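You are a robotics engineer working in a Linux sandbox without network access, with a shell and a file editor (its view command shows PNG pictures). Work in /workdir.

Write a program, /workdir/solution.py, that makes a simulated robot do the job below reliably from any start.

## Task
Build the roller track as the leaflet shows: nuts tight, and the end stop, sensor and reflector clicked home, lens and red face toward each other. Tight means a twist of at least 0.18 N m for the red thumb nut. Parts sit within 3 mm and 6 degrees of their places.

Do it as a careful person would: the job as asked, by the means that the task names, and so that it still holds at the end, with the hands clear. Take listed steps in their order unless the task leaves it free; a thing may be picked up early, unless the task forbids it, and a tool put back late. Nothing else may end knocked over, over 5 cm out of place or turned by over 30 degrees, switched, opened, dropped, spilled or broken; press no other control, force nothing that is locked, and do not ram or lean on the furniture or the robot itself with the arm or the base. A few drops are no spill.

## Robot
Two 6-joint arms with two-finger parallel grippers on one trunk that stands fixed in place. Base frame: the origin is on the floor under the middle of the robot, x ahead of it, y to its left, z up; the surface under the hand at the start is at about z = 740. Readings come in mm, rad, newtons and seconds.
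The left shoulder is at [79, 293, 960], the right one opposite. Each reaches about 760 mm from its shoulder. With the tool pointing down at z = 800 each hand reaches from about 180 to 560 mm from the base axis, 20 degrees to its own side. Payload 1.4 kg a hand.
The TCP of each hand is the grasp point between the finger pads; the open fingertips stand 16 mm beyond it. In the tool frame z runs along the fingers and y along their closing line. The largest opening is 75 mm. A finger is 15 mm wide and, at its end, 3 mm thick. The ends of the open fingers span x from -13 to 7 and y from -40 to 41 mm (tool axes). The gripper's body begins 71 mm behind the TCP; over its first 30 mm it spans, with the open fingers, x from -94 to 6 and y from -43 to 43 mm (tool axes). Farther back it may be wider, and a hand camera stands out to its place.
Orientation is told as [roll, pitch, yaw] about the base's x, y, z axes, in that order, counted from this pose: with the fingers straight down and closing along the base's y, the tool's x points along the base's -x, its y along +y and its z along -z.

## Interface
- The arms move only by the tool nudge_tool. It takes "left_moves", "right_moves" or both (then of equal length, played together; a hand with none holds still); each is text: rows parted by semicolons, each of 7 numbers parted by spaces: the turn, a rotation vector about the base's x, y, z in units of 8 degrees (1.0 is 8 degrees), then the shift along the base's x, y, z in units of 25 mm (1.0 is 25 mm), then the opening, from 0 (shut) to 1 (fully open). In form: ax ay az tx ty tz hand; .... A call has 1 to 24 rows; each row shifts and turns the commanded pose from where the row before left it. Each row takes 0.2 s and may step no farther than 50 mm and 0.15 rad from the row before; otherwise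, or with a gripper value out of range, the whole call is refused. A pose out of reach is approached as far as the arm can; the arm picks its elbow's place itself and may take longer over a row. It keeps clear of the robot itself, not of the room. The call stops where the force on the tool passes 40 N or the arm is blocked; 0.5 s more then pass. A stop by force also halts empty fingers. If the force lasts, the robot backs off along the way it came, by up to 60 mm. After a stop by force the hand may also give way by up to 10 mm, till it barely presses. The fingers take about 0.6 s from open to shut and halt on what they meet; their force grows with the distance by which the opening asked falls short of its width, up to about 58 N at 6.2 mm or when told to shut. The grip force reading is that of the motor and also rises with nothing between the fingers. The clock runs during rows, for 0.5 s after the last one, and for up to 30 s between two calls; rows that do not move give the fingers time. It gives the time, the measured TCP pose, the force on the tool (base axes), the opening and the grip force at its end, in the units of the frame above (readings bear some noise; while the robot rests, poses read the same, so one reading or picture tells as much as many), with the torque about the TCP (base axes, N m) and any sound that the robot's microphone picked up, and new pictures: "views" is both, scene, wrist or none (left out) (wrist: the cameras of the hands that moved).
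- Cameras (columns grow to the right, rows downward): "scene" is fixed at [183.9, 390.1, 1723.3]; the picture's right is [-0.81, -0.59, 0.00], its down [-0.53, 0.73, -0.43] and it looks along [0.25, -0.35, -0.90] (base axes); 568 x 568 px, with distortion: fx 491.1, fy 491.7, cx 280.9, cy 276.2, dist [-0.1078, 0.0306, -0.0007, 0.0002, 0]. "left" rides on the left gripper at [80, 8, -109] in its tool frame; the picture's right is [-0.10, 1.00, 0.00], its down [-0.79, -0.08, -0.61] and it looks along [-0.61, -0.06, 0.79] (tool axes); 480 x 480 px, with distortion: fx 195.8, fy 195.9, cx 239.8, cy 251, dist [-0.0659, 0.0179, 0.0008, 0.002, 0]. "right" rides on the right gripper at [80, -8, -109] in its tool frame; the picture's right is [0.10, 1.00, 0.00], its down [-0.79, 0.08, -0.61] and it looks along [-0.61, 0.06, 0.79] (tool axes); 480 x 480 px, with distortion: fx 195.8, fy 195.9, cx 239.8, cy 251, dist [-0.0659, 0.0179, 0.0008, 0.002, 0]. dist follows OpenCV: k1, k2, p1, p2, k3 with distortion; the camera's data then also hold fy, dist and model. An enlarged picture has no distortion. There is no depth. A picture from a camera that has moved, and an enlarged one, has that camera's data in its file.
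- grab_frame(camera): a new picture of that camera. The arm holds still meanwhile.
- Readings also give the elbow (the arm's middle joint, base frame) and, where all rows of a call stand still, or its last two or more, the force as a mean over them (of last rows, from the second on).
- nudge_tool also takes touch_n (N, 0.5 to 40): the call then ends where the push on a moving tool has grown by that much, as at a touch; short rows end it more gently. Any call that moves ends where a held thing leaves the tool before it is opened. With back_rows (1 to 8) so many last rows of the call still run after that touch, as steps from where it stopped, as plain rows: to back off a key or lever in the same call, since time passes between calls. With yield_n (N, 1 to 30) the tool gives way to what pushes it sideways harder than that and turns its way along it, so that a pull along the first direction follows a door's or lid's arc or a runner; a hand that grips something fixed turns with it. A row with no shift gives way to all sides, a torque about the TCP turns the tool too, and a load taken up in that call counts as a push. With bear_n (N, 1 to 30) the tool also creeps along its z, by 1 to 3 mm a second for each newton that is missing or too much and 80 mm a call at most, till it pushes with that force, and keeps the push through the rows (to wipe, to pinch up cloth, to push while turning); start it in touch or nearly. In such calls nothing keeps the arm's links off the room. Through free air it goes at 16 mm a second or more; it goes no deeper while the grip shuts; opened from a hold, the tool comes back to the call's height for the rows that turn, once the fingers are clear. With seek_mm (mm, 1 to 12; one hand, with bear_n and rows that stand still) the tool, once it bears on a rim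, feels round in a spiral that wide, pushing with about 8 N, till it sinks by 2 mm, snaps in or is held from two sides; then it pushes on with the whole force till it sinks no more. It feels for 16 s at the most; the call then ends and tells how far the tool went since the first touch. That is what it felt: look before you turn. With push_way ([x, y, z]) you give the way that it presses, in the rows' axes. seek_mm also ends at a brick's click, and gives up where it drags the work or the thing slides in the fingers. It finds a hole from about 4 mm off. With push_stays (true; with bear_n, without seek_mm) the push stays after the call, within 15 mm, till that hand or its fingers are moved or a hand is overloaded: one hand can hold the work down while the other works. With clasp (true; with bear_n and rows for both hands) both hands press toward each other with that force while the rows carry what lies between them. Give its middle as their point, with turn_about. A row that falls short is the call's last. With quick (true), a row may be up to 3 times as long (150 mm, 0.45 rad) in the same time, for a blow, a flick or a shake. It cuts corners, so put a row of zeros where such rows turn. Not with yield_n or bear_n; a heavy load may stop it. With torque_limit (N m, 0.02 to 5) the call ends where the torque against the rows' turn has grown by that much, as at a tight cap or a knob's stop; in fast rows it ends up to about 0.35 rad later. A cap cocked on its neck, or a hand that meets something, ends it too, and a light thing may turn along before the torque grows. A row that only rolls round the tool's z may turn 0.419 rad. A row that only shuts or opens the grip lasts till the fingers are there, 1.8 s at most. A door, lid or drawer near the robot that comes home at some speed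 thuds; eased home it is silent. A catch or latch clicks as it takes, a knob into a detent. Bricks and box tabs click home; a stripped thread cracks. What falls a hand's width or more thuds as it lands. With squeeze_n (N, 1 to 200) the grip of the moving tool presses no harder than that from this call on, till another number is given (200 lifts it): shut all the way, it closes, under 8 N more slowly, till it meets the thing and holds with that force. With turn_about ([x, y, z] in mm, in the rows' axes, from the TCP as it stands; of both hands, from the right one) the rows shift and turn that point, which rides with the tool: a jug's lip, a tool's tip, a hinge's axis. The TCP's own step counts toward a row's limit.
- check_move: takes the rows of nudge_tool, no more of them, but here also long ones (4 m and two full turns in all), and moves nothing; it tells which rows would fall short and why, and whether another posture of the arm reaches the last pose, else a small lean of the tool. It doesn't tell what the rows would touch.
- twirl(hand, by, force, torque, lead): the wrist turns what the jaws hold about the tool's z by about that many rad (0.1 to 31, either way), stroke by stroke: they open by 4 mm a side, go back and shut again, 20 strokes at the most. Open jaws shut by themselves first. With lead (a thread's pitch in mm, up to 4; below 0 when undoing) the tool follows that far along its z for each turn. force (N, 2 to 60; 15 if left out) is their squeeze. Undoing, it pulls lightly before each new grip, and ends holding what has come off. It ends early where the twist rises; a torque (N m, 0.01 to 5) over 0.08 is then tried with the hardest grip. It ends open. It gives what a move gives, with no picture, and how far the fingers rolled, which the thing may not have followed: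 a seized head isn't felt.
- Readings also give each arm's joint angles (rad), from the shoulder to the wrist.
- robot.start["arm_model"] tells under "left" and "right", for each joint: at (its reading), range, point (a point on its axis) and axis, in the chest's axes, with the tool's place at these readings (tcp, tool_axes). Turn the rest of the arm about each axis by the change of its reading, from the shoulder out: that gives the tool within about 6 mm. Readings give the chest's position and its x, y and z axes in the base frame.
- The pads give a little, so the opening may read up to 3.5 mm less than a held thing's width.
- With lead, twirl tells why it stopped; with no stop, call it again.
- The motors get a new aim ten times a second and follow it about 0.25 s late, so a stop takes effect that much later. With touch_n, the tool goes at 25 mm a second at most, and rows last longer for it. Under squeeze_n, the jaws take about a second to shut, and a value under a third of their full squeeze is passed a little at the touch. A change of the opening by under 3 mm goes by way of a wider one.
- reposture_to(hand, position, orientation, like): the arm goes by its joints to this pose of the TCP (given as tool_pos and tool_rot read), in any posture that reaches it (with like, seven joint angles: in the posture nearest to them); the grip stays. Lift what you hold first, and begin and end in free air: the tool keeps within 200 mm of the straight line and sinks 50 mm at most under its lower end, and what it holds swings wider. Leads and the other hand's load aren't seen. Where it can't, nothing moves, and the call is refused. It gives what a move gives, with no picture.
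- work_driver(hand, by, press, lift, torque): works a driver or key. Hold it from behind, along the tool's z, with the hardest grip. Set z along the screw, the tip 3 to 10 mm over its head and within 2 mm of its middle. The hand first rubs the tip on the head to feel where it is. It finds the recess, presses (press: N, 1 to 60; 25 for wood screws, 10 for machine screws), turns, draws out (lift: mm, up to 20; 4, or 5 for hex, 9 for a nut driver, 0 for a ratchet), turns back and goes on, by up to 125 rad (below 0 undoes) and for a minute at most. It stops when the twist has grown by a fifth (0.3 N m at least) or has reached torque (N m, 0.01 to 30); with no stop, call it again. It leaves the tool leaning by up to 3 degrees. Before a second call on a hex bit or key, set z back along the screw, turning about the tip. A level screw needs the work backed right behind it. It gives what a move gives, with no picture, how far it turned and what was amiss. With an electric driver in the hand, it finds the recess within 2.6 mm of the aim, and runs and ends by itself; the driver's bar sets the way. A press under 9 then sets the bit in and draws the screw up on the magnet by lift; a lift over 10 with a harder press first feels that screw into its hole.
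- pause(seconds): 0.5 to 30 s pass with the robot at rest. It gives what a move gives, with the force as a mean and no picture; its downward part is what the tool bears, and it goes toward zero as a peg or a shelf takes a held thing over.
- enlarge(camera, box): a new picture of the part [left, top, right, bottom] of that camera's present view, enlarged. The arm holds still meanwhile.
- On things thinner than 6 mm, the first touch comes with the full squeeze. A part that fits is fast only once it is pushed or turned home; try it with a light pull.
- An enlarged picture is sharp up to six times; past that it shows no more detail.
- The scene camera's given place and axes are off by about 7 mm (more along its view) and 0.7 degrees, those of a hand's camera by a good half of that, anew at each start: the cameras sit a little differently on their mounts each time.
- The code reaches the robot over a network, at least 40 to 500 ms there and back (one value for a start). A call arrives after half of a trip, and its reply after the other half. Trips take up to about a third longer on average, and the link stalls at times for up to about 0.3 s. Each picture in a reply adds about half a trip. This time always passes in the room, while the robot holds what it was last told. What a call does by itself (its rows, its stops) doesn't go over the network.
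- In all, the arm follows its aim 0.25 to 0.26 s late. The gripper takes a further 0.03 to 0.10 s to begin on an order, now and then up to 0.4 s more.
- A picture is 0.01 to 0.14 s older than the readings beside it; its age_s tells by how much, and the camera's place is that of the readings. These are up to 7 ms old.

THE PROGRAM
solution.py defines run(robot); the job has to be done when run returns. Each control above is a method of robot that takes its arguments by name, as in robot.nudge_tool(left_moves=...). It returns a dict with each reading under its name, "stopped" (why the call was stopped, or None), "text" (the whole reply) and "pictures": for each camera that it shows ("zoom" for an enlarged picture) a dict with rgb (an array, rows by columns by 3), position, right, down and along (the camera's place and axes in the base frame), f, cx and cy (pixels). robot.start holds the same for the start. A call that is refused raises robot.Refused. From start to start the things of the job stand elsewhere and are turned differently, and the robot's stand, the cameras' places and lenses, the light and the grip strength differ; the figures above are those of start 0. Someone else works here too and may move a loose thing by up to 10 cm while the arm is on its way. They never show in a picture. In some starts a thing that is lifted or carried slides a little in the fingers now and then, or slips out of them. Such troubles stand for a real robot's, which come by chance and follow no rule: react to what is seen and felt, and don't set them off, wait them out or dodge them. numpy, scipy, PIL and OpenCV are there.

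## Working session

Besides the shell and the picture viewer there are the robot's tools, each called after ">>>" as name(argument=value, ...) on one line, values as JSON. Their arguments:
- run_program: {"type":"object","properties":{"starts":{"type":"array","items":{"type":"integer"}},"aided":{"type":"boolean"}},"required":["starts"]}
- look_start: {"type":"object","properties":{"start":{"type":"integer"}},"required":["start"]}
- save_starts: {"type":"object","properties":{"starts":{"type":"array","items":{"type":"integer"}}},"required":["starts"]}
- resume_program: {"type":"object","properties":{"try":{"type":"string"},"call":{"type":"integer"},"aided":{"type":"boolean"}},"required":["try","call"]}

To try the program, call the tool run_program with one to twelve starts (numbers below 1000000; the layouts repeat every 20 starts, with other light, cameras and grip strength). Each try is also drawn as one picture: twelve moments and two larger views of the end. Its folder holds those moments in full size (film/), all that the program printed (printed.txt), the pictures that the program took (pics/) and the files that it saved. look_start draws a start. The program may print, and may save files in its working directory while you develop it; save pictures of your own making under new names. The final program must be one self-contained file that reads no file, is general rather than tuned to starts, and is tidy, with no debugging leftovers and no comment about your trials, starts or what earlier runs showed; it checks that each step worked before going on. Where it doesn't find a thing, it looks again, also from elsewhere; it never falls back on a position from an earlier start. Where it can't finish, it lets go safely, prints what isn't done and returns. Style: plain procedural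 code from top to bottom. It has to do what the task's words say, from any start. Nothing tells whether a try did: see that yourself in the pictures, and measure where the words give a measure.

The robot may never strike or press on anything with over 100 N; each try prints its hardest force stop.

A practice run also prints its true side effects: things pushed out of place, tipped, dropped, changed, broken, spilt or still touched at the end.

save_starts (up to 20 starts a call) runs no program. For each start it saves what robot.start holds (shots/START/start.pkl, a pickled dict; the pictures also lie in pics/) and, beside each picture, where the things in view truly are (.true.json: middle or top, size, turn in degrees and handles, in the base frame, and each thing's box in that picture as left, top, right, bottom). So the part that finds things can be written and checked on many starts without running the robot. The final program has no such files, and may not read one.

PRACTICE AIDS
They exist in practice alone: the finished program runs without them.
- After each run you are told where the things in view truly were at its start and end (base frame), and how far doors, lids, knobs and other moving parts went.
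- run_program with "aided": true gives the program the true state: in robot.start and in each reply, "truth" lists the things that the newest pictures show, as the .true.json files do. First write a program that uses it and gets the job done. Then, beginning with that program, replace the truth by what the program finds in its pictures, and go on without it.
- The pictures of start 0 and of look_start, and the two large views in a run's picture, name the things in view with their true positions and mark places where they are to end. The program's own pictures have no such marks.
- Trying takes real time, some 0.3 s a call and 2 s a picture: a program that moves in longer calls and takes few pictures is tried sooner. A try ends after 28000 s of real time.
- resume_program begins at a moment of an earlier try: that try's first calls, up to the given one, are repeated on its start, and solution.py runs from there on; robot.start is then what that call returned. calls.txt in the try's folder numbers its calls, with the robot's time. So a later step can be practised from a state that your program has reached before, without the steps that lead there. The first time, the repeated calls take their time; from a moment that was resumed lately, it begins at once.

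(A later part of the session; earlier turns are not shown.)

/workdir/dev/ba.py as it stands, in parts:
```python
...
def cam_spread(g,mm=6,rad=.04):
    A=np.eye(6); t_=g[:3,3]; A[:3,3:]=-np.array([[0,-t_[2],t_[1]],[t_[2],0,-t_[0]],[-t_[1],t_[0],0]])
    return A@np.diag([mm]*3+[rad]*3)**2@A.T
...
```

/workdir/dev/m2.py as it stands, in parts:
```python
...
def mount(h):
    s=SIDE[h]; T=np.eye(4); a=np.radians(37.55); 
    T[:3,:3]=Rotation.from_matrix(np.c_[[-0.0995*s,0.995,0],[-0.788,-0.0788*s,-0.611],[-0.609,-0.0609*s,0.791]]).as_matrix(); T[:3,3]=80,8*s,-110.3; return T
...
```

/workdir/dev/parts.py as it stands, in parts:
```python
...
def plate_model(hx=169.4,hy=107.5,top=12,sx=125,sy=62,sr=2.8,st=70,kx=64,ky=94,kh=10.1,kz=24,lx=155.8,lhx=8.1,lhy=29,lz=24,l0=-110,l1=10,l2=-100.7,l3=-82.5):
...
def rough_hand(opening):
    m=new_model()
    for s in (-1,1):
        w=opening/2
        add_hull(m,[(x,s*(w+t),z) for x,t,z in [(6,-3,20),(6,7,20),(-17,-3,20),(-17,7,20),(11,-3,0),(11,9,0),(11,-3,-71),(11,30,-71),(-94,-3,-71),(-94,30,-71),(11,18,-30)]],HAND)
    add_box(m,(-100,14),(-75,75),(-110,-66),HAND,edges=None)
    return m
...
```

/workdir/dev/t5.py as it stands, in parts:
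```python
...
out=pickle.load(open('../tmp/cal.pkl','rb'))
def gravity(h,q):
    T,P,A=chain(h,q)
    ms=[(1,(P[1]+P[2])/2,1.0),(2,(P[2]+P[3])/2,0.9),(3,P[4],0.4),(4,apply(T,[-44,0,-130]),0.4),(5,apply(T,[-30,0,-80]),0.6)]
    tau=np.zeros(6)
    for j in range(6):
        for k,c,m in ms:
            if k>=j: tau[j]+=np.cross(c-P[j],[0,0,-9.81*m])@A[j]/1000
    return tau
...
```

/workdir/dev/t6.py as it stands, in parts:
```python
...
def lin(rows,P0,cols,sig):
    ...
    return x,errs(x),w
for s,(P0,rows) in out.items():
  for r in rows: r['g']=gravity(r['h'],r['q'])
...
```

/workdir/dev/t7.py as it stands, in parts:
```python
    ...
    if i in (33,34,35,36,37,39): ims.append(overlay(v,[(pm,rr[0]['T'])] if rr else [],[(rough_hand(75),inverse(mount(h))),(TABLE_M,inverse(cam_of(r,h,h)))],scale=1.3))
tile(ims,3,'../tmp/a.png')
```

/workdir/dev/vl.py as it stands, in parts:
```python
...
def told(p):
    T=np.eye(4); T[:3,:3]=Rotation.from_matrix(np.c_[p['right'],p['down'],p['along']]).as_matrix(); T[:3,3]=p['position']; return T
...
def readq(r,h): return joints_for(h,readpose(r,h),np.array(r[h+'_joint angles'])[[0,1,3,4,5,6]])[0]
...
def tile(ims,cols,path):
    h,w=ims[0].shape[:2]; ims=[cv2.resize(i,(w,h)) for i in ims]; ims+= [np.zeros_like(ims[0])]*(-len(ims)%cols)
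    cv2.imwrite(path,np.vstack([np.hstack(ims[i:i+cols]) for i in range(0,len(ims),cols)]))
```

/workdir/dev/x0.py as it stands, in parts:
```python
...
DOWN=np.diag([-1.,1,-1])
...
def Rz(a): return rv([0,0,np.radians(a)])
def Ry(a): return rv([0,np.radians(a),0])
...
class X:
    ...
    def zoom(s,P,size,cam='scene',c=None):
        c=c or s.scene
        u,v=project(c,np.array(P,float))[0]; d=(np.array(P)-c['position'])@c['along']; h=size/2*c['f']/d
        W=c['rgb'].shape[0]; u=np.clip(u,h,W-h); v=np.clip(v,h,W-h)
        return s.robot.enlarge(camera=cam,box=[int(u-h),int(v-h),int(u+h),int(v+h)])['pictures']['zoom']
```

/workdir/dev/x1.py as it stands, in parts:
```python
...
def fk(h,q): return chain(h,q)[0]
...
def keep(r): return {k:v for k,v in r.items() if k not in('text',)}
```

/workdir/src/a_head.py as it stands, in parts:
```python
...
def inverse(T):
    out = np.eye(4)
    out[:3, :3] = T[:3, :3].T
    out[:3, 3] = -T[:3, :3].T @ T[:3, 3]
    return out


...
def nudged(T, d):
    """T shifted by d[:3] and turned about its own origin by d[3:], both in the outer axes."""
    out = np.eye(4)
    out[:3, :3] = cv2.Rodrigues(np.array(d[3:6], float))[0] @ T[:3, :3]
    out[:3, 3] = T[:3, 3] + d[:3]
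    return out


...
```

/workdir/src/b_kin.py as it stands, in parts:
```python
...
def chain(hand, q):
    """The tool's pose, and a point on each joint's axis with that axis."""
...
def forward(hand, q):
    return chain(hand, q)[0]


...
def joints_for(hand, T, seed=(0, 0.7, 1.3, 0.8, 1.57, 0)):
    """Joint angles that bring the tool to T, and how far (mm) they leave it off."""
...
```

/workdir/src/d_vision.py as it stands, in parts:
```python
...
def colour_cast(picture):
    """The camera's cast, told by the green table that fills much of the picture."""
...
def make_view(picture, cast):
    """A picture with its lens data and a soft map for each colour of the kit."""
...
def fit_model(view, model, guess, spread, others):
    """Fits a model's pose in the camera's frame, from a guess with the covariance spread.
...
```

View /workdir/tmp/a.png

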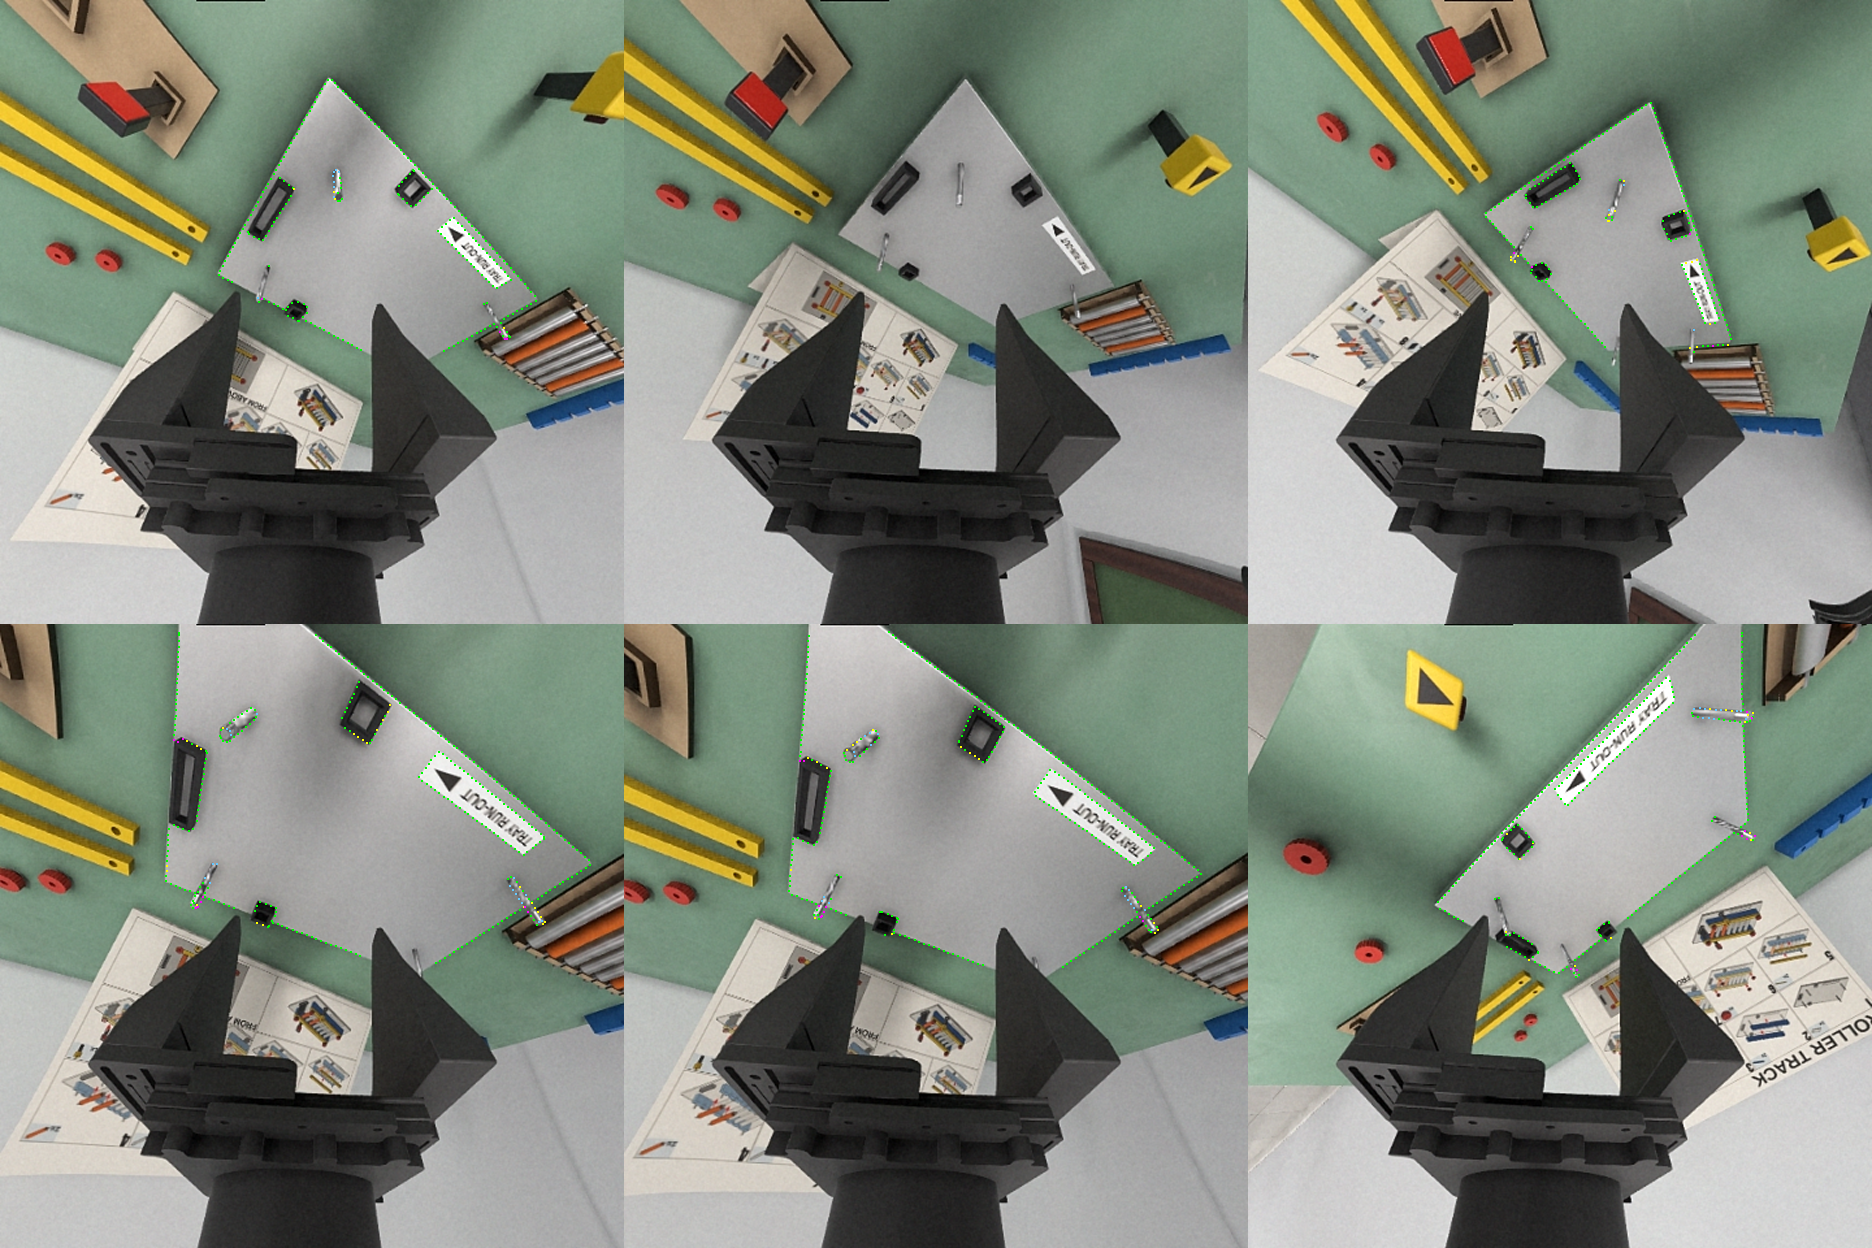

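```bash
cd /workdir/dev; sed -i 's/^for s,(P0,rows) in out.items():/for s,(P0,rows) in (out.items() if __name__=="__main__" else []):/' t6.py; cat > t8.py <<'E'
from t6 import *
for s,h in ((7,'right'),(7,'left'),(3,'right'),(0,'right')):
    P0,rows=out[s]
    for r in rows: r['g']=gravity(r['h'],r['q'])
    L=pickle.load(open(f'../runs/007_start{s}/log.pkl','rb'))
    rr=[r for r in rows if r['h']==h]
    x,e,w=lin(rr,P0,None,np.r_[10,10,.05,[.03]*6,4,4,4,.01,.01,.01,[.0001]*3,[.0001]*3,[.003]*6]); y=x[3:]
    print(s,h,y[:6]*57.3)
    for r,ee in zip(rr,e):
        W=1/np.array([1,1,1,.004,.004,.004]); C=forward(h,r['q']+y[:6])@mount(h); T,Pp,A=chain(h,r['q']+y[:6]); J=np.vstack([np.cross(A,C[:3,3]-Pp).T,A.T])
        a=(J*W[:,None]).T@(ee*W)/((J*W[:,None])**2).sum(0); res=[np.linalg.norm((ee-J[:,k]*a[k])*W) for k in range(6)]; k=np.argmin(res)
        if np.linalg.norm(ee*W)>3 or s==7 and h=='right': print('  ',r['i'],'%.1f -> %.1f joint %d by %.2f'%(np.linalg.norm(ee*W),res[k],k,a[k]*57.3),'q',r['q'],'qc-q',r['qc'][1:4]-r['q'][1:4],'dq',r['dq'][1:4],'g',r['g'][1:4],r['F'],L[r['i']]['pictures'][h]['age_s'])
E
python3 t8.py
```

```text
7 right [-0.37  0.4   0.04  4.04  2.59 -0.82]
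   28 1.3 -> 0.9 joint 4 by 0.18 q [ 0.28  0.72  1.23  0.78  1.74 -0.94] qc-q [ 0.    0.01 -0.02] dq [-0.32  0.56 -0.54] g [9.92 5.15 0.62] [-6.1, -2.1, 0.1] 0.031
   29 1.3 -> 0.8 joint 3 by -0.19 q [ 0.08  0.62  1.23  0.98  1.49 -0.15] qc-q [-0.02  0.02 -0.01] dq [-0.1  -0.    0.21] g [9.21 5.01 0.43] [10.9, 0.8, 1.4] 0.028
   30 1.6 -> 1.0 joint 5 by -0.25 q [ 0.17  0.62  1.53  0.48  1.54 -0.92] qc-q [-0.01  0.01 -0.01] dq [-0.   0.3 -0.5] g [9.29 5.09 0.77] [3.2, -0.6, 0.8] 0.025
   31 2.5 -> 1.9 joint 3 by 0.31 q [0.12 0.89 0.79 1.14 1.65 0.18] qc-q [ 0.01 -0.01  0.01] dq [ 0.27 -0.74  0.66] g [10.62  4.99  0.46] [-12.4, -1.2, -2.7] 0.023
   32 1.6 -> 1.4 joint 3 by 0.14 q [0.11 0.87 0.87 1.09 1.63 0.18] qc-q [-0.02  0.01 -0.01] dq [-0.01  0.08 -0.05] g [10.56  5.    0.43] [6.7, 1.7, 1.4] 0.027
   33 25.0 -> 4.4 joint 2 by 4.51 q [ 0.09  0.97  0.56  1.3   1.47 -0.4 ] qc-q [ 0.03 -0.04  0.08] dq [ 0.1  -0.31  0.22] g [10.81  4.83  0.44] [-13.7, -1.0, -3.6] 0.032
   35 19.0 -> 2.5 joint 2 by -2.71 q [ 0.08  0.35  1.66  0.64  1.44 -0.76] qc-q [-0.01  0.02 -0.01] dq [-0.03 -0.01 -0.07] g [7.74 5.22 0.74] [7.4, -0.4, 1.3] 0.041
   36 20.2 -> 2.8 joint 2 by 3.44 q [ 0.23  0.97  0.73  1.05  1.52 -0.12] qc-q [ 0.03 -0.04  0.03] dq [ 0.61 -0.93  0.42] g [11.07  5.11  0.57] [-11.6, -3.2, -3.2] 0.025
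   37 33.6 -> 12.3 joint 2 by 5.78 q [ 0.22  1.13  0.37  1.26  1.52 -0.12] qc-q [ 0.07 -0.11  0.07] dq [ 0.16 -0.36  0.21] g [11.45  4.9   0.54] [-6.8, -0.8, -0.9] 0.039
   38 17.0 -> 3.4 joint 2 by 2.88 q [ 0.21  0.9   0.74  1.07  1.52 -0.1 ] qc-q [-0.03  0.01 -0.02] dq [-0.23  0.37 -0.19] g [10.82  5.13  0.62] [11.1, 3.1, 3.4] 0.02
   39 3.0 -> 2.6 joint 4 by 0.30 q [0.08 0.33 1.77 0.59 1.38 0.92] qc-q [-0.01  0.01 -0.01] dq [-0.57  1.03 -0.48] g [7.42 5.06 0.67] [3.2, 0.1, 0.4] 0.037
   40 2.0 -> 1.8 joint 5 by 0.17 q [-0.05  0.6   1.11  1.03  1.27 -0.64] qc-q [ 0.02 -0.03  0.02] dq [ 0.27 -0.66  0.45] g [9.21 5.13 0.58] [-5.8, 1.1, -2.3] 0.036
   41 3.0 -> 2.0 joint 4 by -0.48 q [-0.02  0.63  0.89  1.35  1.41 -0.54] qc-q [ 0.03 -0.04  0.02] dq [ 0.04 -0.22  0.31] g [9.05 4.77 0.37] [-6.6, 1.0, -3.5] 0.015
   42 3.7 -> 3.0 joint 0 by -0.28 q [-0.02  0.63  0.91  1.34  1.41 -0.54] qc-q [-0.01 -0.   -0.  ] dq [-0.    0.02 -0.01] g [9.06 4.77 0.36] [9.8, -0.6, 4.7] 0.019
   43 1.6 -> 1.4 joint 4 by 0.13 q [0.08 0.4  1.44 0.9  1.57 1.6 ] qc-q [-0.01  0.01 -0.01] dq [-0.23  0.53 -0.44] g [8.05 5.24 0.66] [5.4, -0.1, 2.2] 0.045
   44 0.8 -> 0.5 joint 3 by -0.12 q [ 0.03  0.43  1.42  0.78  1.43 -0.25] qc-q [ 0.    0.01 -0.01] dq [ 0.03 -0.02 -0.12] g [8.33 5.32 0.74] [1.8, -0.2, 1.6] 0.02
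   45 2.1 -> 1.7 joint 1 by 0.18 q [0.25 0.2  1.8  0.61 1.69 0.2 ] qc-q [-0.01  0.01 -0.01] dq [-0.23  0.38 -0.17] g [6.74 5.27 0.78] [4.5, 1.0, 1.4] 0.036
   46 1.3 -> 0.9 joint 1 by 0.13 q [ 0.19  0.38  1.28  1.02  1.51 -0.8 ] qc-q [ 0.01 -0.01  0.01] dq [ 0.17 -0.51  0.41] g [7.88 5.22 0.69] [-4.8, -0.4, -1.8] 0.023
   47 1.6 -> 1.0 joint 1 by 0.17 q [ 0.21  0.36  1.35  0.98  1.56 -0.79] qc-q [-0.02 -0.   -0.  ] dq [-0.01  0.07 -0.04] g [7.8  5.23 0.68] [1.8, -0.5, -0.6] 0.036
   48 1.4 -> 1.2 joint 3 by 0.14 q [0.07 0.43 1.45 0.74 1.35 0.04] qc-q [ 0.01  0.01 -0.02] dq [ 0.07  0.1  -0.24] g [8.33 5.31 0.75] [2.6, 1.0, 2.8] 0.032
   49 0.9 -> 0.6 joint 1 by -0.08 q [0.04 0.47 1.61 0.61 1.59 1.41] qc-q [0.01 0.   0.01] dq [ 0.04  0.16 -0.13] g [8.4  5.13 0.72] [0.0, 0.8, 1.4] 0.021
   50 1.0 -> 0.8 joint 5 by 0.13 q [ 0.    0.57  1.08  1.08  1.42 -0.32] qc-q [ 0.02 -0.03  0.02] dq [ 0.1  -0.53  0.47] g [9.02 5.12 0.61] [-9.6, 0.4, -4.7] 0.022
   51 3.5 -> 2.1 joint 2 by 0.47 q [ 0.07  0.97  0.83  1.08  1.41 -0.52] qc-q [ 0.02 -0.06  0.03] dq [ 0.4  -0.25  0.  ] g [10.91  4.94  0.36] [-10.2, -0.3, -3.2] 0.015
   52 2.3 -> 2.0 joint 5 by 0.23 q [ 0.1   0.96  0.86  1.05  1.46 -0.47] qc-q [-0.02 -0.   -0.  ] dq [-0.01  0.02 -0.03] g [10.9   4.97  0.39] [9.3, -0.1, 0.8] 0.028
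   53 5.0 -> 4.7 joint 5 by 0.35 q [ 0.06  0.82  0.9   1.15  1.4  -0.57] qc-q [-0.01  0.01  0.01] dq [-0.14  0.05  0.1 ] g [10.23  4.93  0.37] [7.9, 1.4, 2.3] 0.043
   54 3.9 -> 3.0 joint 3 by 0.51 q [ 0.23  1.04  0.67  1.32  1.56 -1.68] qc-q [ 0.03 -0.03  0.02] dq [ 0.22 -0.23  0.17] g [11.01  4.74  0.19] [3.5, 0.3, 2.2] 0.021
7 left [-1.04  1.28 -0.95  2.91 -0.76 -1.39]
   1 7.1 -> 6.3 joint 5 by 0.68 q [ 0.64  0.67  1.08  0.87  1.6  -1.37] qc-q [ 0.02 -0.02  0.  ] dq [-0.44  0.55 -0.12] g [9.88 5.39 0.82] [-5.9, 4.6, -2.1] 0.033
   2 3.0 -> 2.6 joint 3 by -0.28 q [0.59 0.85 0.81 0.95 1.59 0.02] qc-q [ 0.    0.01 -0.01] dq [ 0.18 -0.28  0.09] g [10.75  5.29  0.77] [-5.5, 3.1, -1.5] 0.043
   6 26.3 -> 1.2 joint 2 by 4.08 q [ 0.75  1.06  0.49  1.08  1.61 -1.16] qc-q [0.01 0.01 0.  ] dq [ 0.27 -0.59  0.42] g [11.52  5.21  0.78] [-5.7, 5.3, -2.4] 0.043
   7 3.2 -> 2.6 joint 1 by -0.18 q [ 0.66  1.04  0.74  0.9   1.66 -1.17] qc-q [-0.03  0.02 -0.01] dq [-0.02  0.24 -0.18] g [11.55  5.29  0.72] [8.4, -7.5, 0.5] 0.045
   10 13.3 -> 3.9 joint 2 by 2.11 q [ 0.77  1.19  0.47  0.93  1.75 -0.19] qc-q [ 0.01 -0.01  0.01] dq [ 0.12 -0.23  0.13] g [12.04  5.32  0.79] [-8.6, 9.1, -1.7] 0.028
   13 3.1 -> 2.5 joint 3 by -0.32 q [ 0.7   0.77  0.99  0.82  1.74 -0.14] qc-q [ 0.01 -0.    0.  ] dq [ 0.17 -0.31  0.09] g [10.45  5.38  0.8 ] [-4.9, 4.2, -1.5] 0.042
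   20 22.3 -> 3.4 joint 2 by 4.04 q [0.82 1.09 0.33 1.28 1.71 0.29] qc-q [ 0.08 -0.07  0.09] dq [ 0.16 -0.35  0.2 ] g [11.31  4.88  0.64] [-4.3, 3.7, -0.8] 0.018
3 right [-0.09  0.34 -0.32 -1.94 -0.76 -1.65]
   38 8.5 -> 4.2 joint 2 by -1.18 q [0.66 1.15 0.5  0.93 1.8  0.03] qc-q [-0.02  0.08 -0.05] dq [ 1.04 -1.44  0.39] g [11.96  5.34  0.82] [-1.5, -0.5, 0.9] 0.05
   39 5.2 -> 0.8 joint 2 by 0.78 q [0.48 0.81 0.67 1.43 1.65 1.64] qc-q [-0.02 -0.01  0.01] dq [-0.34  0.18  0.5 ] g [9.99 4.72 0.39] [-4.3, -2.3, -3.8] 0.034
   41 19.7 -> 7.4 joint 2 by -3.20 q [ 0.45  1.12  0.42  1.24  1.54 -0.15] qc-q [-0.04  0.08 -0.06] dq [ 0.54 -1.14  0.77] g [11.47  4.93  0.51] [6.4, 2.4, 1.3] 0.043
   42 19.5 -> 3.5 joint 2 by 3.08 q [ 0.44  0.97  0.79  0.97  1.53 -0.15] qc-q [-0.02  0.03 -0.01] dq [-0.16  0.37 -0.27] g [11.14  5.17  0.6 ] [9.8, 3.9, 1.4] 0.034
   51 3.2 -> 1.3 joint 0 by -0.30 q [0.63 0.51 1.48 0.72 1.71 1.74] qc-q [-0.02  0.02 -0.02] dq [-0.13  0.16 -0.04] g [8.76 5.2  0.7 ] [4.9, 2.8, 0.1] 0.026
0 right [-1.01  0.11  0.61  3.45 -0.36  3.87]
   30 32.2 -> 3.7 joint 2 by 5.23 q [0.2  1.1  0.59 1.36 1.57 1.32] qc-q [ 0.03 -0.02  0.04] dq [ 0.69 -1.12  0.79] g [11.14  4.67  0.13] [-13.7, -2.4, -1.7] 0.039
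   38 3.4 -> 2.6 joint 1 by -0.26 q [0.13 0.77 0.9  1.21 1.63 1.1 ] qc-q [ 0.02 -0.02  0.01] dq [ 0.51 -0.76  0.39] g [9.97 4.93 0.4 ] [-7.1, -1.1, -2.0] 0.028
```

```bash
cd /workdir/dev; cat > t9.py <<'E'
from t5 import *
import matplotlib; matplotlib.use('Agg'); import matplotlib.pyplot as plt
fig,ax=plt.subplots(6,6,figsize=(19,13))
for a,(s,h) in enumerate([(s,h) for s in out for h in HANDS]):
    rr=[r for r in out[s][1] if r['h']==h]
    for j in range(6):
        e=np.array([r['qc'][j]-r['q'][j] for r in rr]); dq=np.array([r['dq'][j] for r in rr]); g=np.array([gravity(h,r['q'])[j] for r in rr])
        ax[a,j].scatter(np.cbrt(dq),np.clip(e,-.05,.05),c=g); ax[a,j].set_ylim(-.052,.052); ax[a,j].grid(); ax[a,j].set_title(f'{s} {h} j{j}',fontsize=9)
plt.tight_layout(); plt.savefig('../tmp/a.png',dpi=90)
E
python3 t9.py
```

```text
Traceback (most recent call last):
  File "/workdir/dev/t9.py", line 2, in <module>
    import matplotlib; matplotlib.use('Agg'); import matplotlib.pyplot as plt
    ^^^^^^^^^^^^^^^^^
ModuleNotFoundError: No module named 'matplotlib'
```

View /workdir/tmp/a.png

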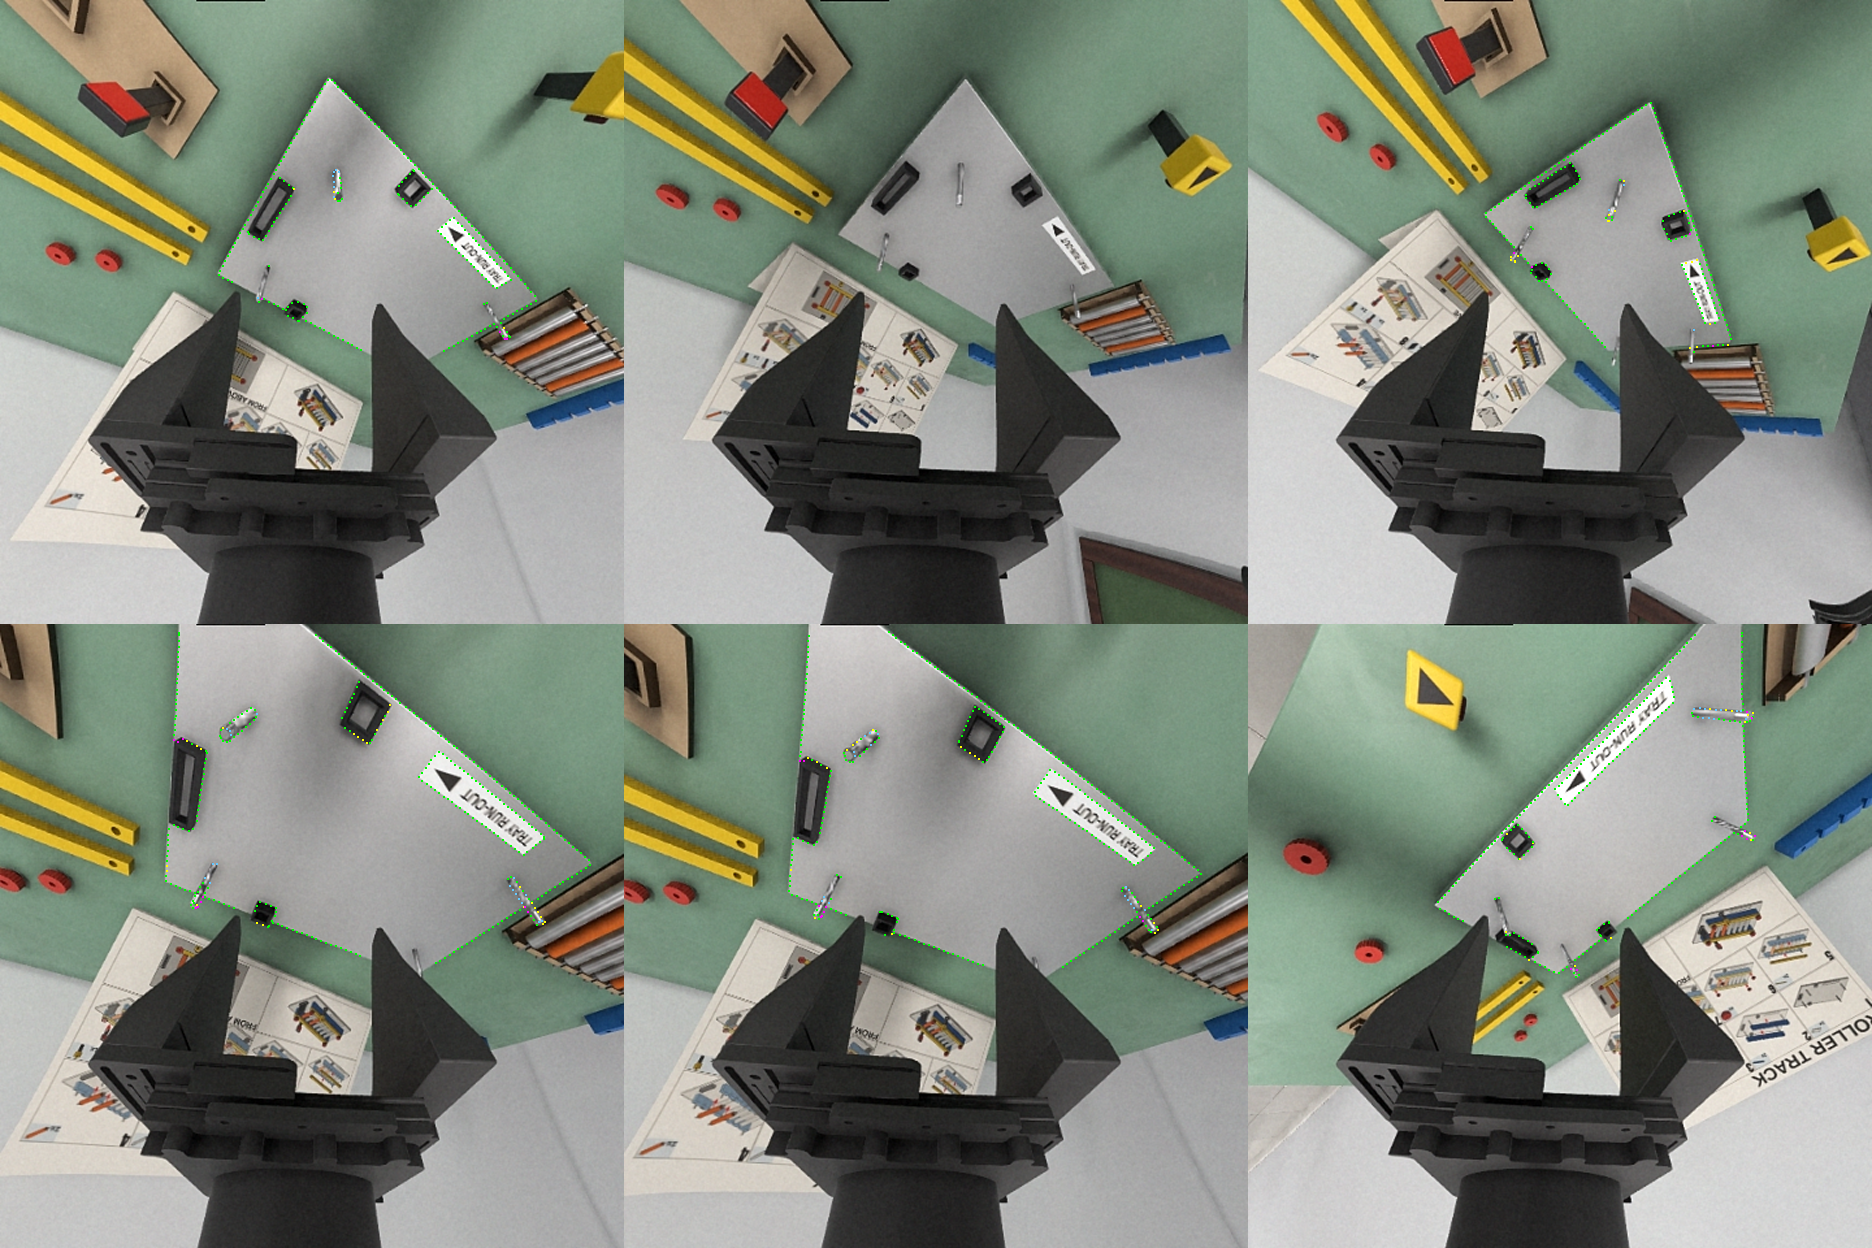

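```bash
cd /workdir/dev; cat > plot.py <<'E'
import numpy as np,cv2
COL=[(200,0,0),(0,0,220),(0,150,0),(0,150,220),(180,0,180),(0,0,0),(150,150,0)]
def plot(series,title='',size=(320,220),xl=None,yl=None,lines=False):
    im=np.full((size[1],size[0],3),255,np.uint8); X=np.concatenate([np.ravel(s[0]) for s in series]); Y=np.concatenate([np.ravel(s[1]) for s in series])
    xl=xl or (X.min(),X.max()+1e-9); yl=yl or (Y.min(),Y.max()+1e-9)
    fx=lambda x:int(40+(np.clip(x,*xl)-xl[0])/(xl[1]-xl[0])*(size[0]-50)); fy=lambda y:int(size[1]-16-(np.clip(y,*yl)-yl[0])/(yl[1]-yl[0])*(size[1]-32))
    for t in np.linspace(*yl,5): cv2.line(im,(40,fy(t)),(size[0]-10,fy(t)),(220,220,220)); cv2.putText(im,'%.3g'%t,(0,fy(t)+3),0,.32,(0,0,0))
    for t in np.linspace(*xl,5): cv2.line(im,(fx(t),16),(fx(t),size[1]-16),(220,220,220)); cv2.putText(im,'%.3g'%t,(fx(t)-12,size[1]-3),0,.32,(0,0,0))
    for k,s in enumerate(series):
        p=[(fx(x),fy(y)) for x,y in zip(s[0],s[1])]
        for a in p: cv2.circle(im,a,2,COL[k%7],-1)
        if lines:
            for a,b in zip(p,p[1:]): cv2.line(im,a,b,COL[k%7])
    cv2.putText(im,title,(44,11),0,.4,(0,0,0)); return im
E
cat > e7.py <<'E'
def run(robot):
    x=X(robot); log=[]
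    import io,contextlib
    def go(h,p,R,**k):
        with contextlib.redirect_stdout(io.StringIO()): r=x.go(h,p,R,**{**dict(step=45,turn=0.145),**k})
        if r['stopped']: print(r['stopped'])
        return r
    def note(tag,r,h): d=keep(r); d['tag']=tag; d['cmd']=(h,*x.cmd[h]); log.append(d)
    for h,s in (('left',1),('right',-1)): go(h,[330,s*400,1000],DOWN)
    h='right'
    for k,q in enumerate([[.11,.87,.87,1.09,1.63,.18],[.09,1.0,.52,1.39,1.47,-.4],[-.02,.39,1.67,.71,1.26,-.61],[.23,.99,.69,1.08,1.52,-.12],[.21,.88,.9,.9,1.52,-.1],[.1,.6,1.4,.9,1.5,0]]):
        T=fk(h,q); note('A%d'%k,go(h,T[:3,3],T[:3,:3],views='wrist'),h)
        for i in range(4):
            r=robot.grab_frame(camera=h)
            if i==0 and k==0: print(r.keys())
            note('A%d'%k,r,h)
        robot.pause(seconds=2); note('A%d'%k,robot.grab_frame(camera=h),h)
    # small steps
    R=Rz(60)@DOWN; p=np.array([500.,-180,850]); go(h,p,R,still=3)
    for ax in range(3):
        for d in [2]*8+[-2]*12+[2]*4:
            p=p+d*np.eye(3)[ax]; note('B%d'%ax,go(h,p,R,views='wrist' if ax<2 else 'none'),h)
    # the other hand, seen from aside
    go(h,[330,-300,1000],DOWN)
    go('right',[400,-130,930],Rz(60)@Ry(-30)@DOWN)
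    for k,(R,o) in enumerate([(DOWN,1),(DOWN,0),(Rz(-45)@DOWN,0.25),(Rz(-90)@DOWN,0.25),(Rz(-90)@DOWN,1),(Rz(60)@DOWN,1),(Rz(-135)@DOWN,.5)]):
        note('C',go('left',[420,60,850],R,o=o,still=4,views='wrist'),'left')
        c=robot.grab_frame(camera='right'); note('C',c,'left')
        log[-1]['pictures']['zoom']=x.zoom([420,60,870],150,'right',c['pictures']['right'])
    pickle.dump(log,open('log.pkl','wb'))
E
cat x0.py x1.py e7.py > ../solution.py
```

```text
(no output)
```

>>> run_program(starts=[7])

```text
start 7: the program ran to its end; ended at 114 s after 140 calls; force stops 0; side effects: none; picture: runs/009_start7/film.png
truly, at the start (base frame, mm): notched rail middle [500.0, 407.0, 757.0], turned 8.0 degrees; guide strip middle [648.0, -468.0, 746.0], turned -93.0 degrees; notched rail middle [810.0, 236.0, 757.0], turned -92.0 degrees; guide strip middle [693.0, -475.0, 746.0], turned -91.0 degrees; steel roller middle [504.0, 231.0, 760.0], turned -88.0 degrees; steel roller middle [501.0, 303.0, 760.0], turned -88.0 degrees; steel roller middle [509.0, 88.0, 760.0], turned -88.0 degrees; steel roller middle [505.0, 195.0, 760.0], turned -88.0 degrees; orange roller middle [508.0, 123.0, 760.0], turned -88.0 degrees; steel roller middle [506.0, 160.0, 760.0], turned -88.0 degrees; orange roller middle [502.0, 267.0, 760.0], turned -88.0 degrees; red thumb nut middle [783.0, -470.0, 747.0], turned 27.0 degrees; red thumb nut middle [459.0, -390.0, 747.0], turned 68.0 degrees; red thumb nut middle [378.0, -319.0, 747.0], turned -141.0 degrees; red thumb nut middle [757.0, -418.0, 747.0], turned -14.0 degrees; end stop middle [531.0, -528.0, 776.0], turned -103.0 degrees
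truly, at the end (base frame, mm): notched rail middle [500.0, 407.0, 757.0], turned 8.0 degrees; guide strip middle [648.0, -468.0, 746.0], turned -93.0 degrees; notched rail middle [810.0, 236.0, 757.0], turned -92.0 degrees; guide strip middle [693.0, -475.0, 746.0], turned -91.0 degrees; steel roller middle [504.0, 231.0, 760.0], turned -88.0 degrees; steel roller middle [501.0, 303.0, 760.0], turned -88.0 degrees; steel roller middle [509.0, 88.0, 760.0], turned -88.0 degrees; steel roller middle [505.0, 195.0, 760.0], turned -88.0 degrees; orange roller middle [508.0, 123.0, 760.0], turned -88.0 degrees; steel roller middle [506.0, 160.0, 760.0], turned -88.0 degrees; orange roller middle [502.0, 267.0, 760.0], turned -88.0 degrees; red thumb nut middle [783.0, -470.0, 747.0], turned 27.0 degrees; red thumb nut middle [378.0, -319.0, 747.0], turned -141.0 degrees; red thumb nut middle [757.0, -418.0, 747.0], turned -14.0 degrees; yellow sensor middle [385.0, -166.0, 779.0], turned -63.0 degrees; roller cradle middle [505.0, 195.0, 752.0], turned -88.0 degrees
dict_keys(['stopped', 'text', 'taken', 'pictures'])
```

```bash
cd /workdir/dev; cat > t10.py <<'E'
from t6 import *
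from plot import plot
L=pickle.load(open('../runs/009_start7/log.pkl','rb')); pm=plate_model()
P0,rows=out[7]; h='right'
for r in rows: r['g']=gravity(r['h'],r['q'])
x,e,w=lin([r for r in rows if r['h']==h],P0,None,np.r_[10,10,.05,[.03]*6,4,4,4,.01,.01,.01,[.0001]*3,[.0001]*3,[.003]*6]); y=x[3:]; P=nudged(P0,[x[0],x[1],0,0,0,x[2]]); M=nudged(mount(h),y[6:12])
def meas(r,q):
    p=r['pictures'][h]; v=make_view(p,colour_cast(p)); C=forward(h,q+y[:6])@M
    oth=[(rough_hand(75),inverse(M)),(TABLE_M,inverse(C))]; g=inverse(C)@P
    T,H,sh,n=fit_model(v,pm,g,cam_spread(g,12,.06),oth); return gap(P@inverse(T),C)*[1,1,1,57.3,57.3,57.3],sh,P@inverse(T)
for r in L:
    if r['tag'][0]=='A':
        if 'time_s' in r: q=readq(r,h); print(r['tag'],r['time_s'],q)
        q=joints_for(h,told(r['pictures'][h])@inverse(mount(h)),q)[0]
        e,sh,_=meas(r,q); print('    ',r.get('taken') and '',q[1:4],e,round(sh,2),r['pictures'][h]['age_s'])
ims=[]
for ax in range(3):
    rr=[r for r in L if r['tag']=='B%d'%ax]; q=np.array([readq(r,h) for r in rr]); qc=[]
    for r,qq in zip(rr,q):
        Tc=np.eye(4); Tc[:3,:3]=r['cmd'][2]; Tc[:3,3]=r['cmd'][1]; qc.append(joints_for(h,Tc,qq)[0])
    qc=np.array(qc); n=np.arange(len(q))
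    for j in range(6): ims.append(plot([(n,qc[:,j]),(n,q[:,j])],f'ax{ax} j{j}',lines=True))
    if ax<2:
        es=np.array([meas(r,qq)[0] for r,qq in zip(rr,q)]); print(ax,es.mean(0),es.std(0))
tile(ims,6,'../tmp/a.png')
E
python3 t10.py
```

```text
A0 4.3 [0.11 0.85 0.91 1.07 1.62 0.18]
     None [0.84 0.93 1.06] [ 0.29 -0.57  0.61 -0.09  1.07  0.08] 0.96 0.043
      [0.84 0.92 1.06] [ 0.65 -0.6   1.34 -0.06  0.7   0.03] 0.96 0.043
      [0.84 0.91 1.06] [ 0.95 -0.48  2.49 -0.06  0.54  0.01] 0.96 0.043
      [0.84 0.91 1.06] [ 1.45 -0.6   3.34 -0.01  0.17 -0.  ] 0.97 0.044
      [0.84 0.91 1.06] [ 1.67 -0.66  3.51  0.    0.16 -0.01] 0.97 0.044
      [0.84 0.91 1.06] [ 1.66 -0.56  3.65 -0.    0.19 -0.02] 0.97 0.039
A1 9.2 [ 0.09  0.98  0.53  1.3   1.47 -0.39]
     None [0.97 0.55 1.29] [-11.19   0.5  -14.22  -0.4    4.35   0.19] 0.98 0.014
      [0.98 0.56 1.29] [-10.36   0.54 -13.64  -0.36   3.88   0.15] 0.99 0.014
      [0.98 0.57 1.29] [ -9.46   0.63 -12.27  -0.31   3.38   0.15] 0.99 0.015
      [0.97 0.57 1.29] [ -8.78   0.58 -10.77  -0.28   2.88   0.18] 0.99 0.015
      [0.97 0.57 1.29] [-8.46  0.7  -9.4  -0.23  2.29  0.16] 1.0 0.015
      [0.98 0.56 1.29] [-6.49  0.58 -2.08  0.04 -0.48  0.16] 0.99 0.02
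A2 13.3 [-0.02  0.42  1.64  0.74  1.27 -0.6 ]
     None [0.41 1.64 0.73] [11.06 -3.29 -3.58 -0.14 -3.03 -4.14] 0.12 0.018
      [0.42 1.64 0.74] [ 3.52 -2.77 15.15  7.06 -3.85 -2.47] 0.14 0.019
      [0.43 1.65 0.74] [-7.62  2.44  6.19  1.66 -0.61  0.95] 0.22 0.042
      [0.43 1.65 0.74] [-22.83   2.45  -8.03   1.67  -1.6   -2.79] 0.11 0.043
      [0.42 1.66 0.74] [14.27 11.08  2.4   5.77 -2.35 -4.65] 0.06 0.043
      [0.42 1.66 0.72] [ 2.42  1.55  0.23 -0.07 -0.09  0.11] 0.98 0.015
A3 17.8 [ 0.22  0.97  0.7   1.06  1.51 -0.13]
     None [0.97 0.72 1.05] [-8.43 -3.97 -9.97 -0.92  3.51  0.15] 0.97 0.031
      [0.97 0.7  1.06] [ -9.17  -4.42 -11.54  -1.03   4.1    0.1 ] 0.98 0.032
      [0.97 0.71 1.06] [ -9.19  -4.44 -13.77  -1.14   4.66   0.07] 0.98 0.032
      [0.97 0.71 1.06] [ -9.57  -4.58 -11.83  -1.17   4.79   0.07] 0.97 0.022
      [0.97 0.72 1.06] [-8.26 -4.4  -9.94 -1.04  4.23  0.05] 0.96 0.023
      [0.97 0.7  1.07] [-1.82 -2.72  2.3  -0.22  0.2   0.02] 0.94 0.028
A4 21.7 [ 0.21  0.91  0.88  0.93  1.51 -0.11]
     None [0.91 0.89 0.92] [ 3.53  1.47  8.78  0.36 -2.42  0.34] 0.74 0.041
      [0.9  0.88 0.92] [ 4.6   0.76  8.99  0.26 -1.88  0.51] 0.72 0.042
      [0.9  0.88 0.91] [ 3.66  0.68  8.18  0.18 -1.87  0.5 ] 0.75 0.042
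      [0.9  0.89 0.91] [ 3.88  0.34  6.35  0.16 -1.13  0.52] 0.93 0.042
      [0.9  0.89 0.91] [ 2.16  0.2   4.31 -0.   -0.53  0.49] 0.93 0.033
      [0.9  0.89 0.91] [-0.19 -0.17  1.19 -0.2   0.33  0.43] 0.94 0.015
A5 26.0 [ 0.1   0.61  1.39  0.91  1.5  -0.02]
     None [0.61 1.4  0.9 ] [ 3.95  0.31  2.67 -0.14 -0.01  0.32] 0.97 0.03
      [0.61 1.4  0.9 ] [ 3.68  0.33  1.69 -0.09  0.12  0.36] 0.98 0.03
      [0.61 1.4  0.9 ] [ 3.68  0.4   1.68 -0.07  0.1   0.37] 0.97 0.031
      [0.61 1.4  0.9 ] [ 3.71  0.38  1.66 -0.06  0.1   0.38] 0.97 0.031
      [0.61 1.4  0.9 ] [ 3.67  0.42  1.66 -0.06  0.09  0.38] 0.97 0.031
      [0.61 1.4  0.9 ] [ 3.71  0.5   1.76 -0.08  0.1   0.37] 0.98 0.026
0 [ 1.78 -1.87  0.85 -0.25 -0.12 -0.19] [0.77 0.54 0.6  0.05 0.11 0.07]
1 [ 2.14 -1.32  0.93 -0.24 -0.1  -0.12] [0.39 1.25 0.49 0.05 0.09 0.11]
```

View /workdir/tmp/a.png

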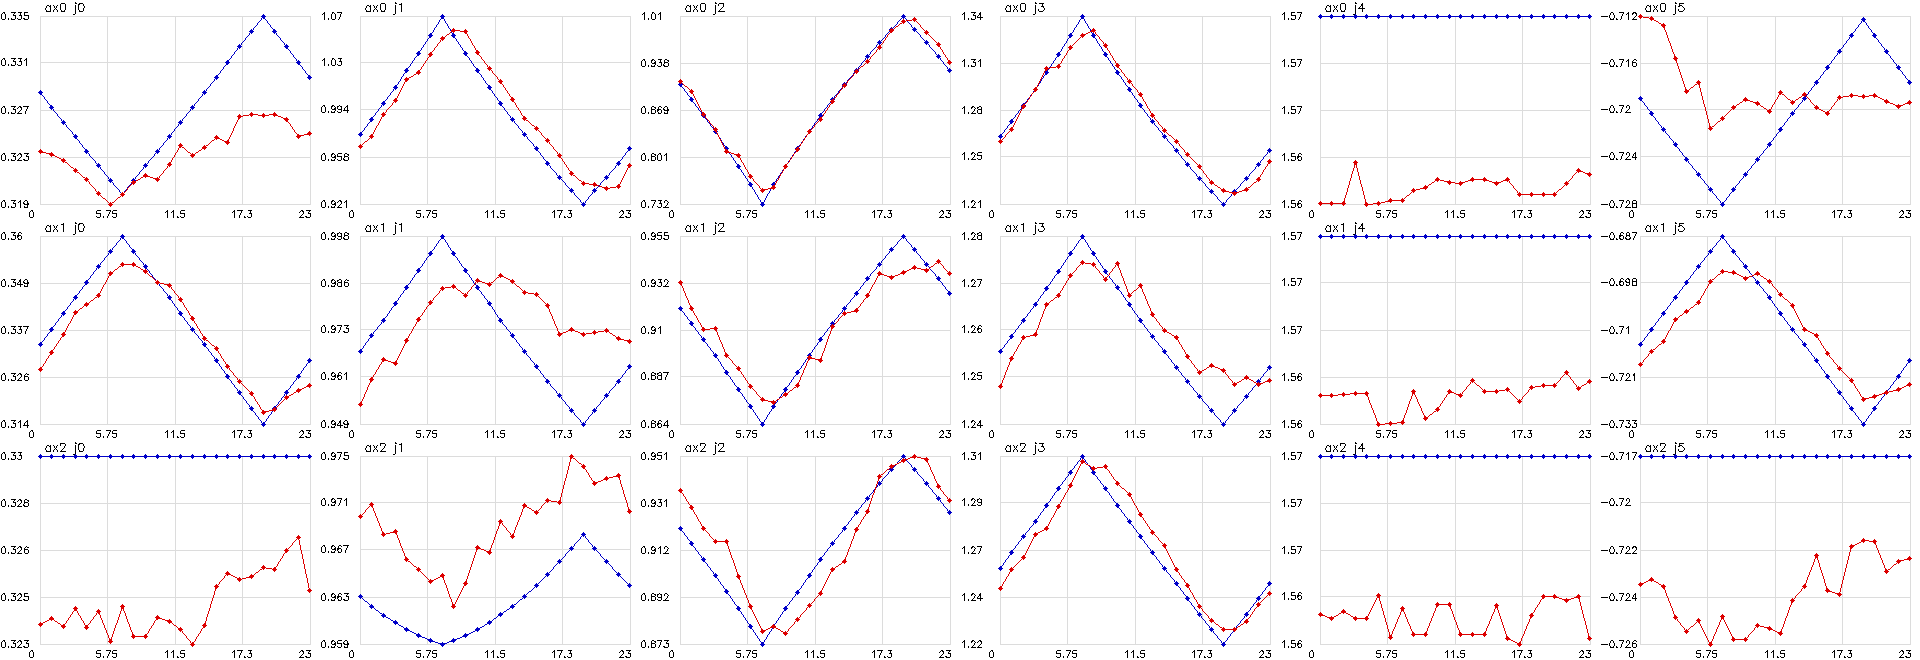

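```bash
cd /workdir/dev; cat > t11.py <<'E'
from ba import *
L=pickle.load(open('../runs/009_start7/log.pkl','rb'))
tile([r['pictures']['right']['rgb'][...,::-1] for r in L if r['tag']=='A2'],3,'../tmp/a.png')
tile([r['pictures']['zoom']['rgb'][...,::-1] for r in L if 'zoom' in r['pictures']]+[[r['pictures']['left']['rgb'][...,::-1] for r in L if 'left' in r['pictures']][1]],4,'../tmp/b.png')
E
python3 t11.py
```

```text
(no output)
```

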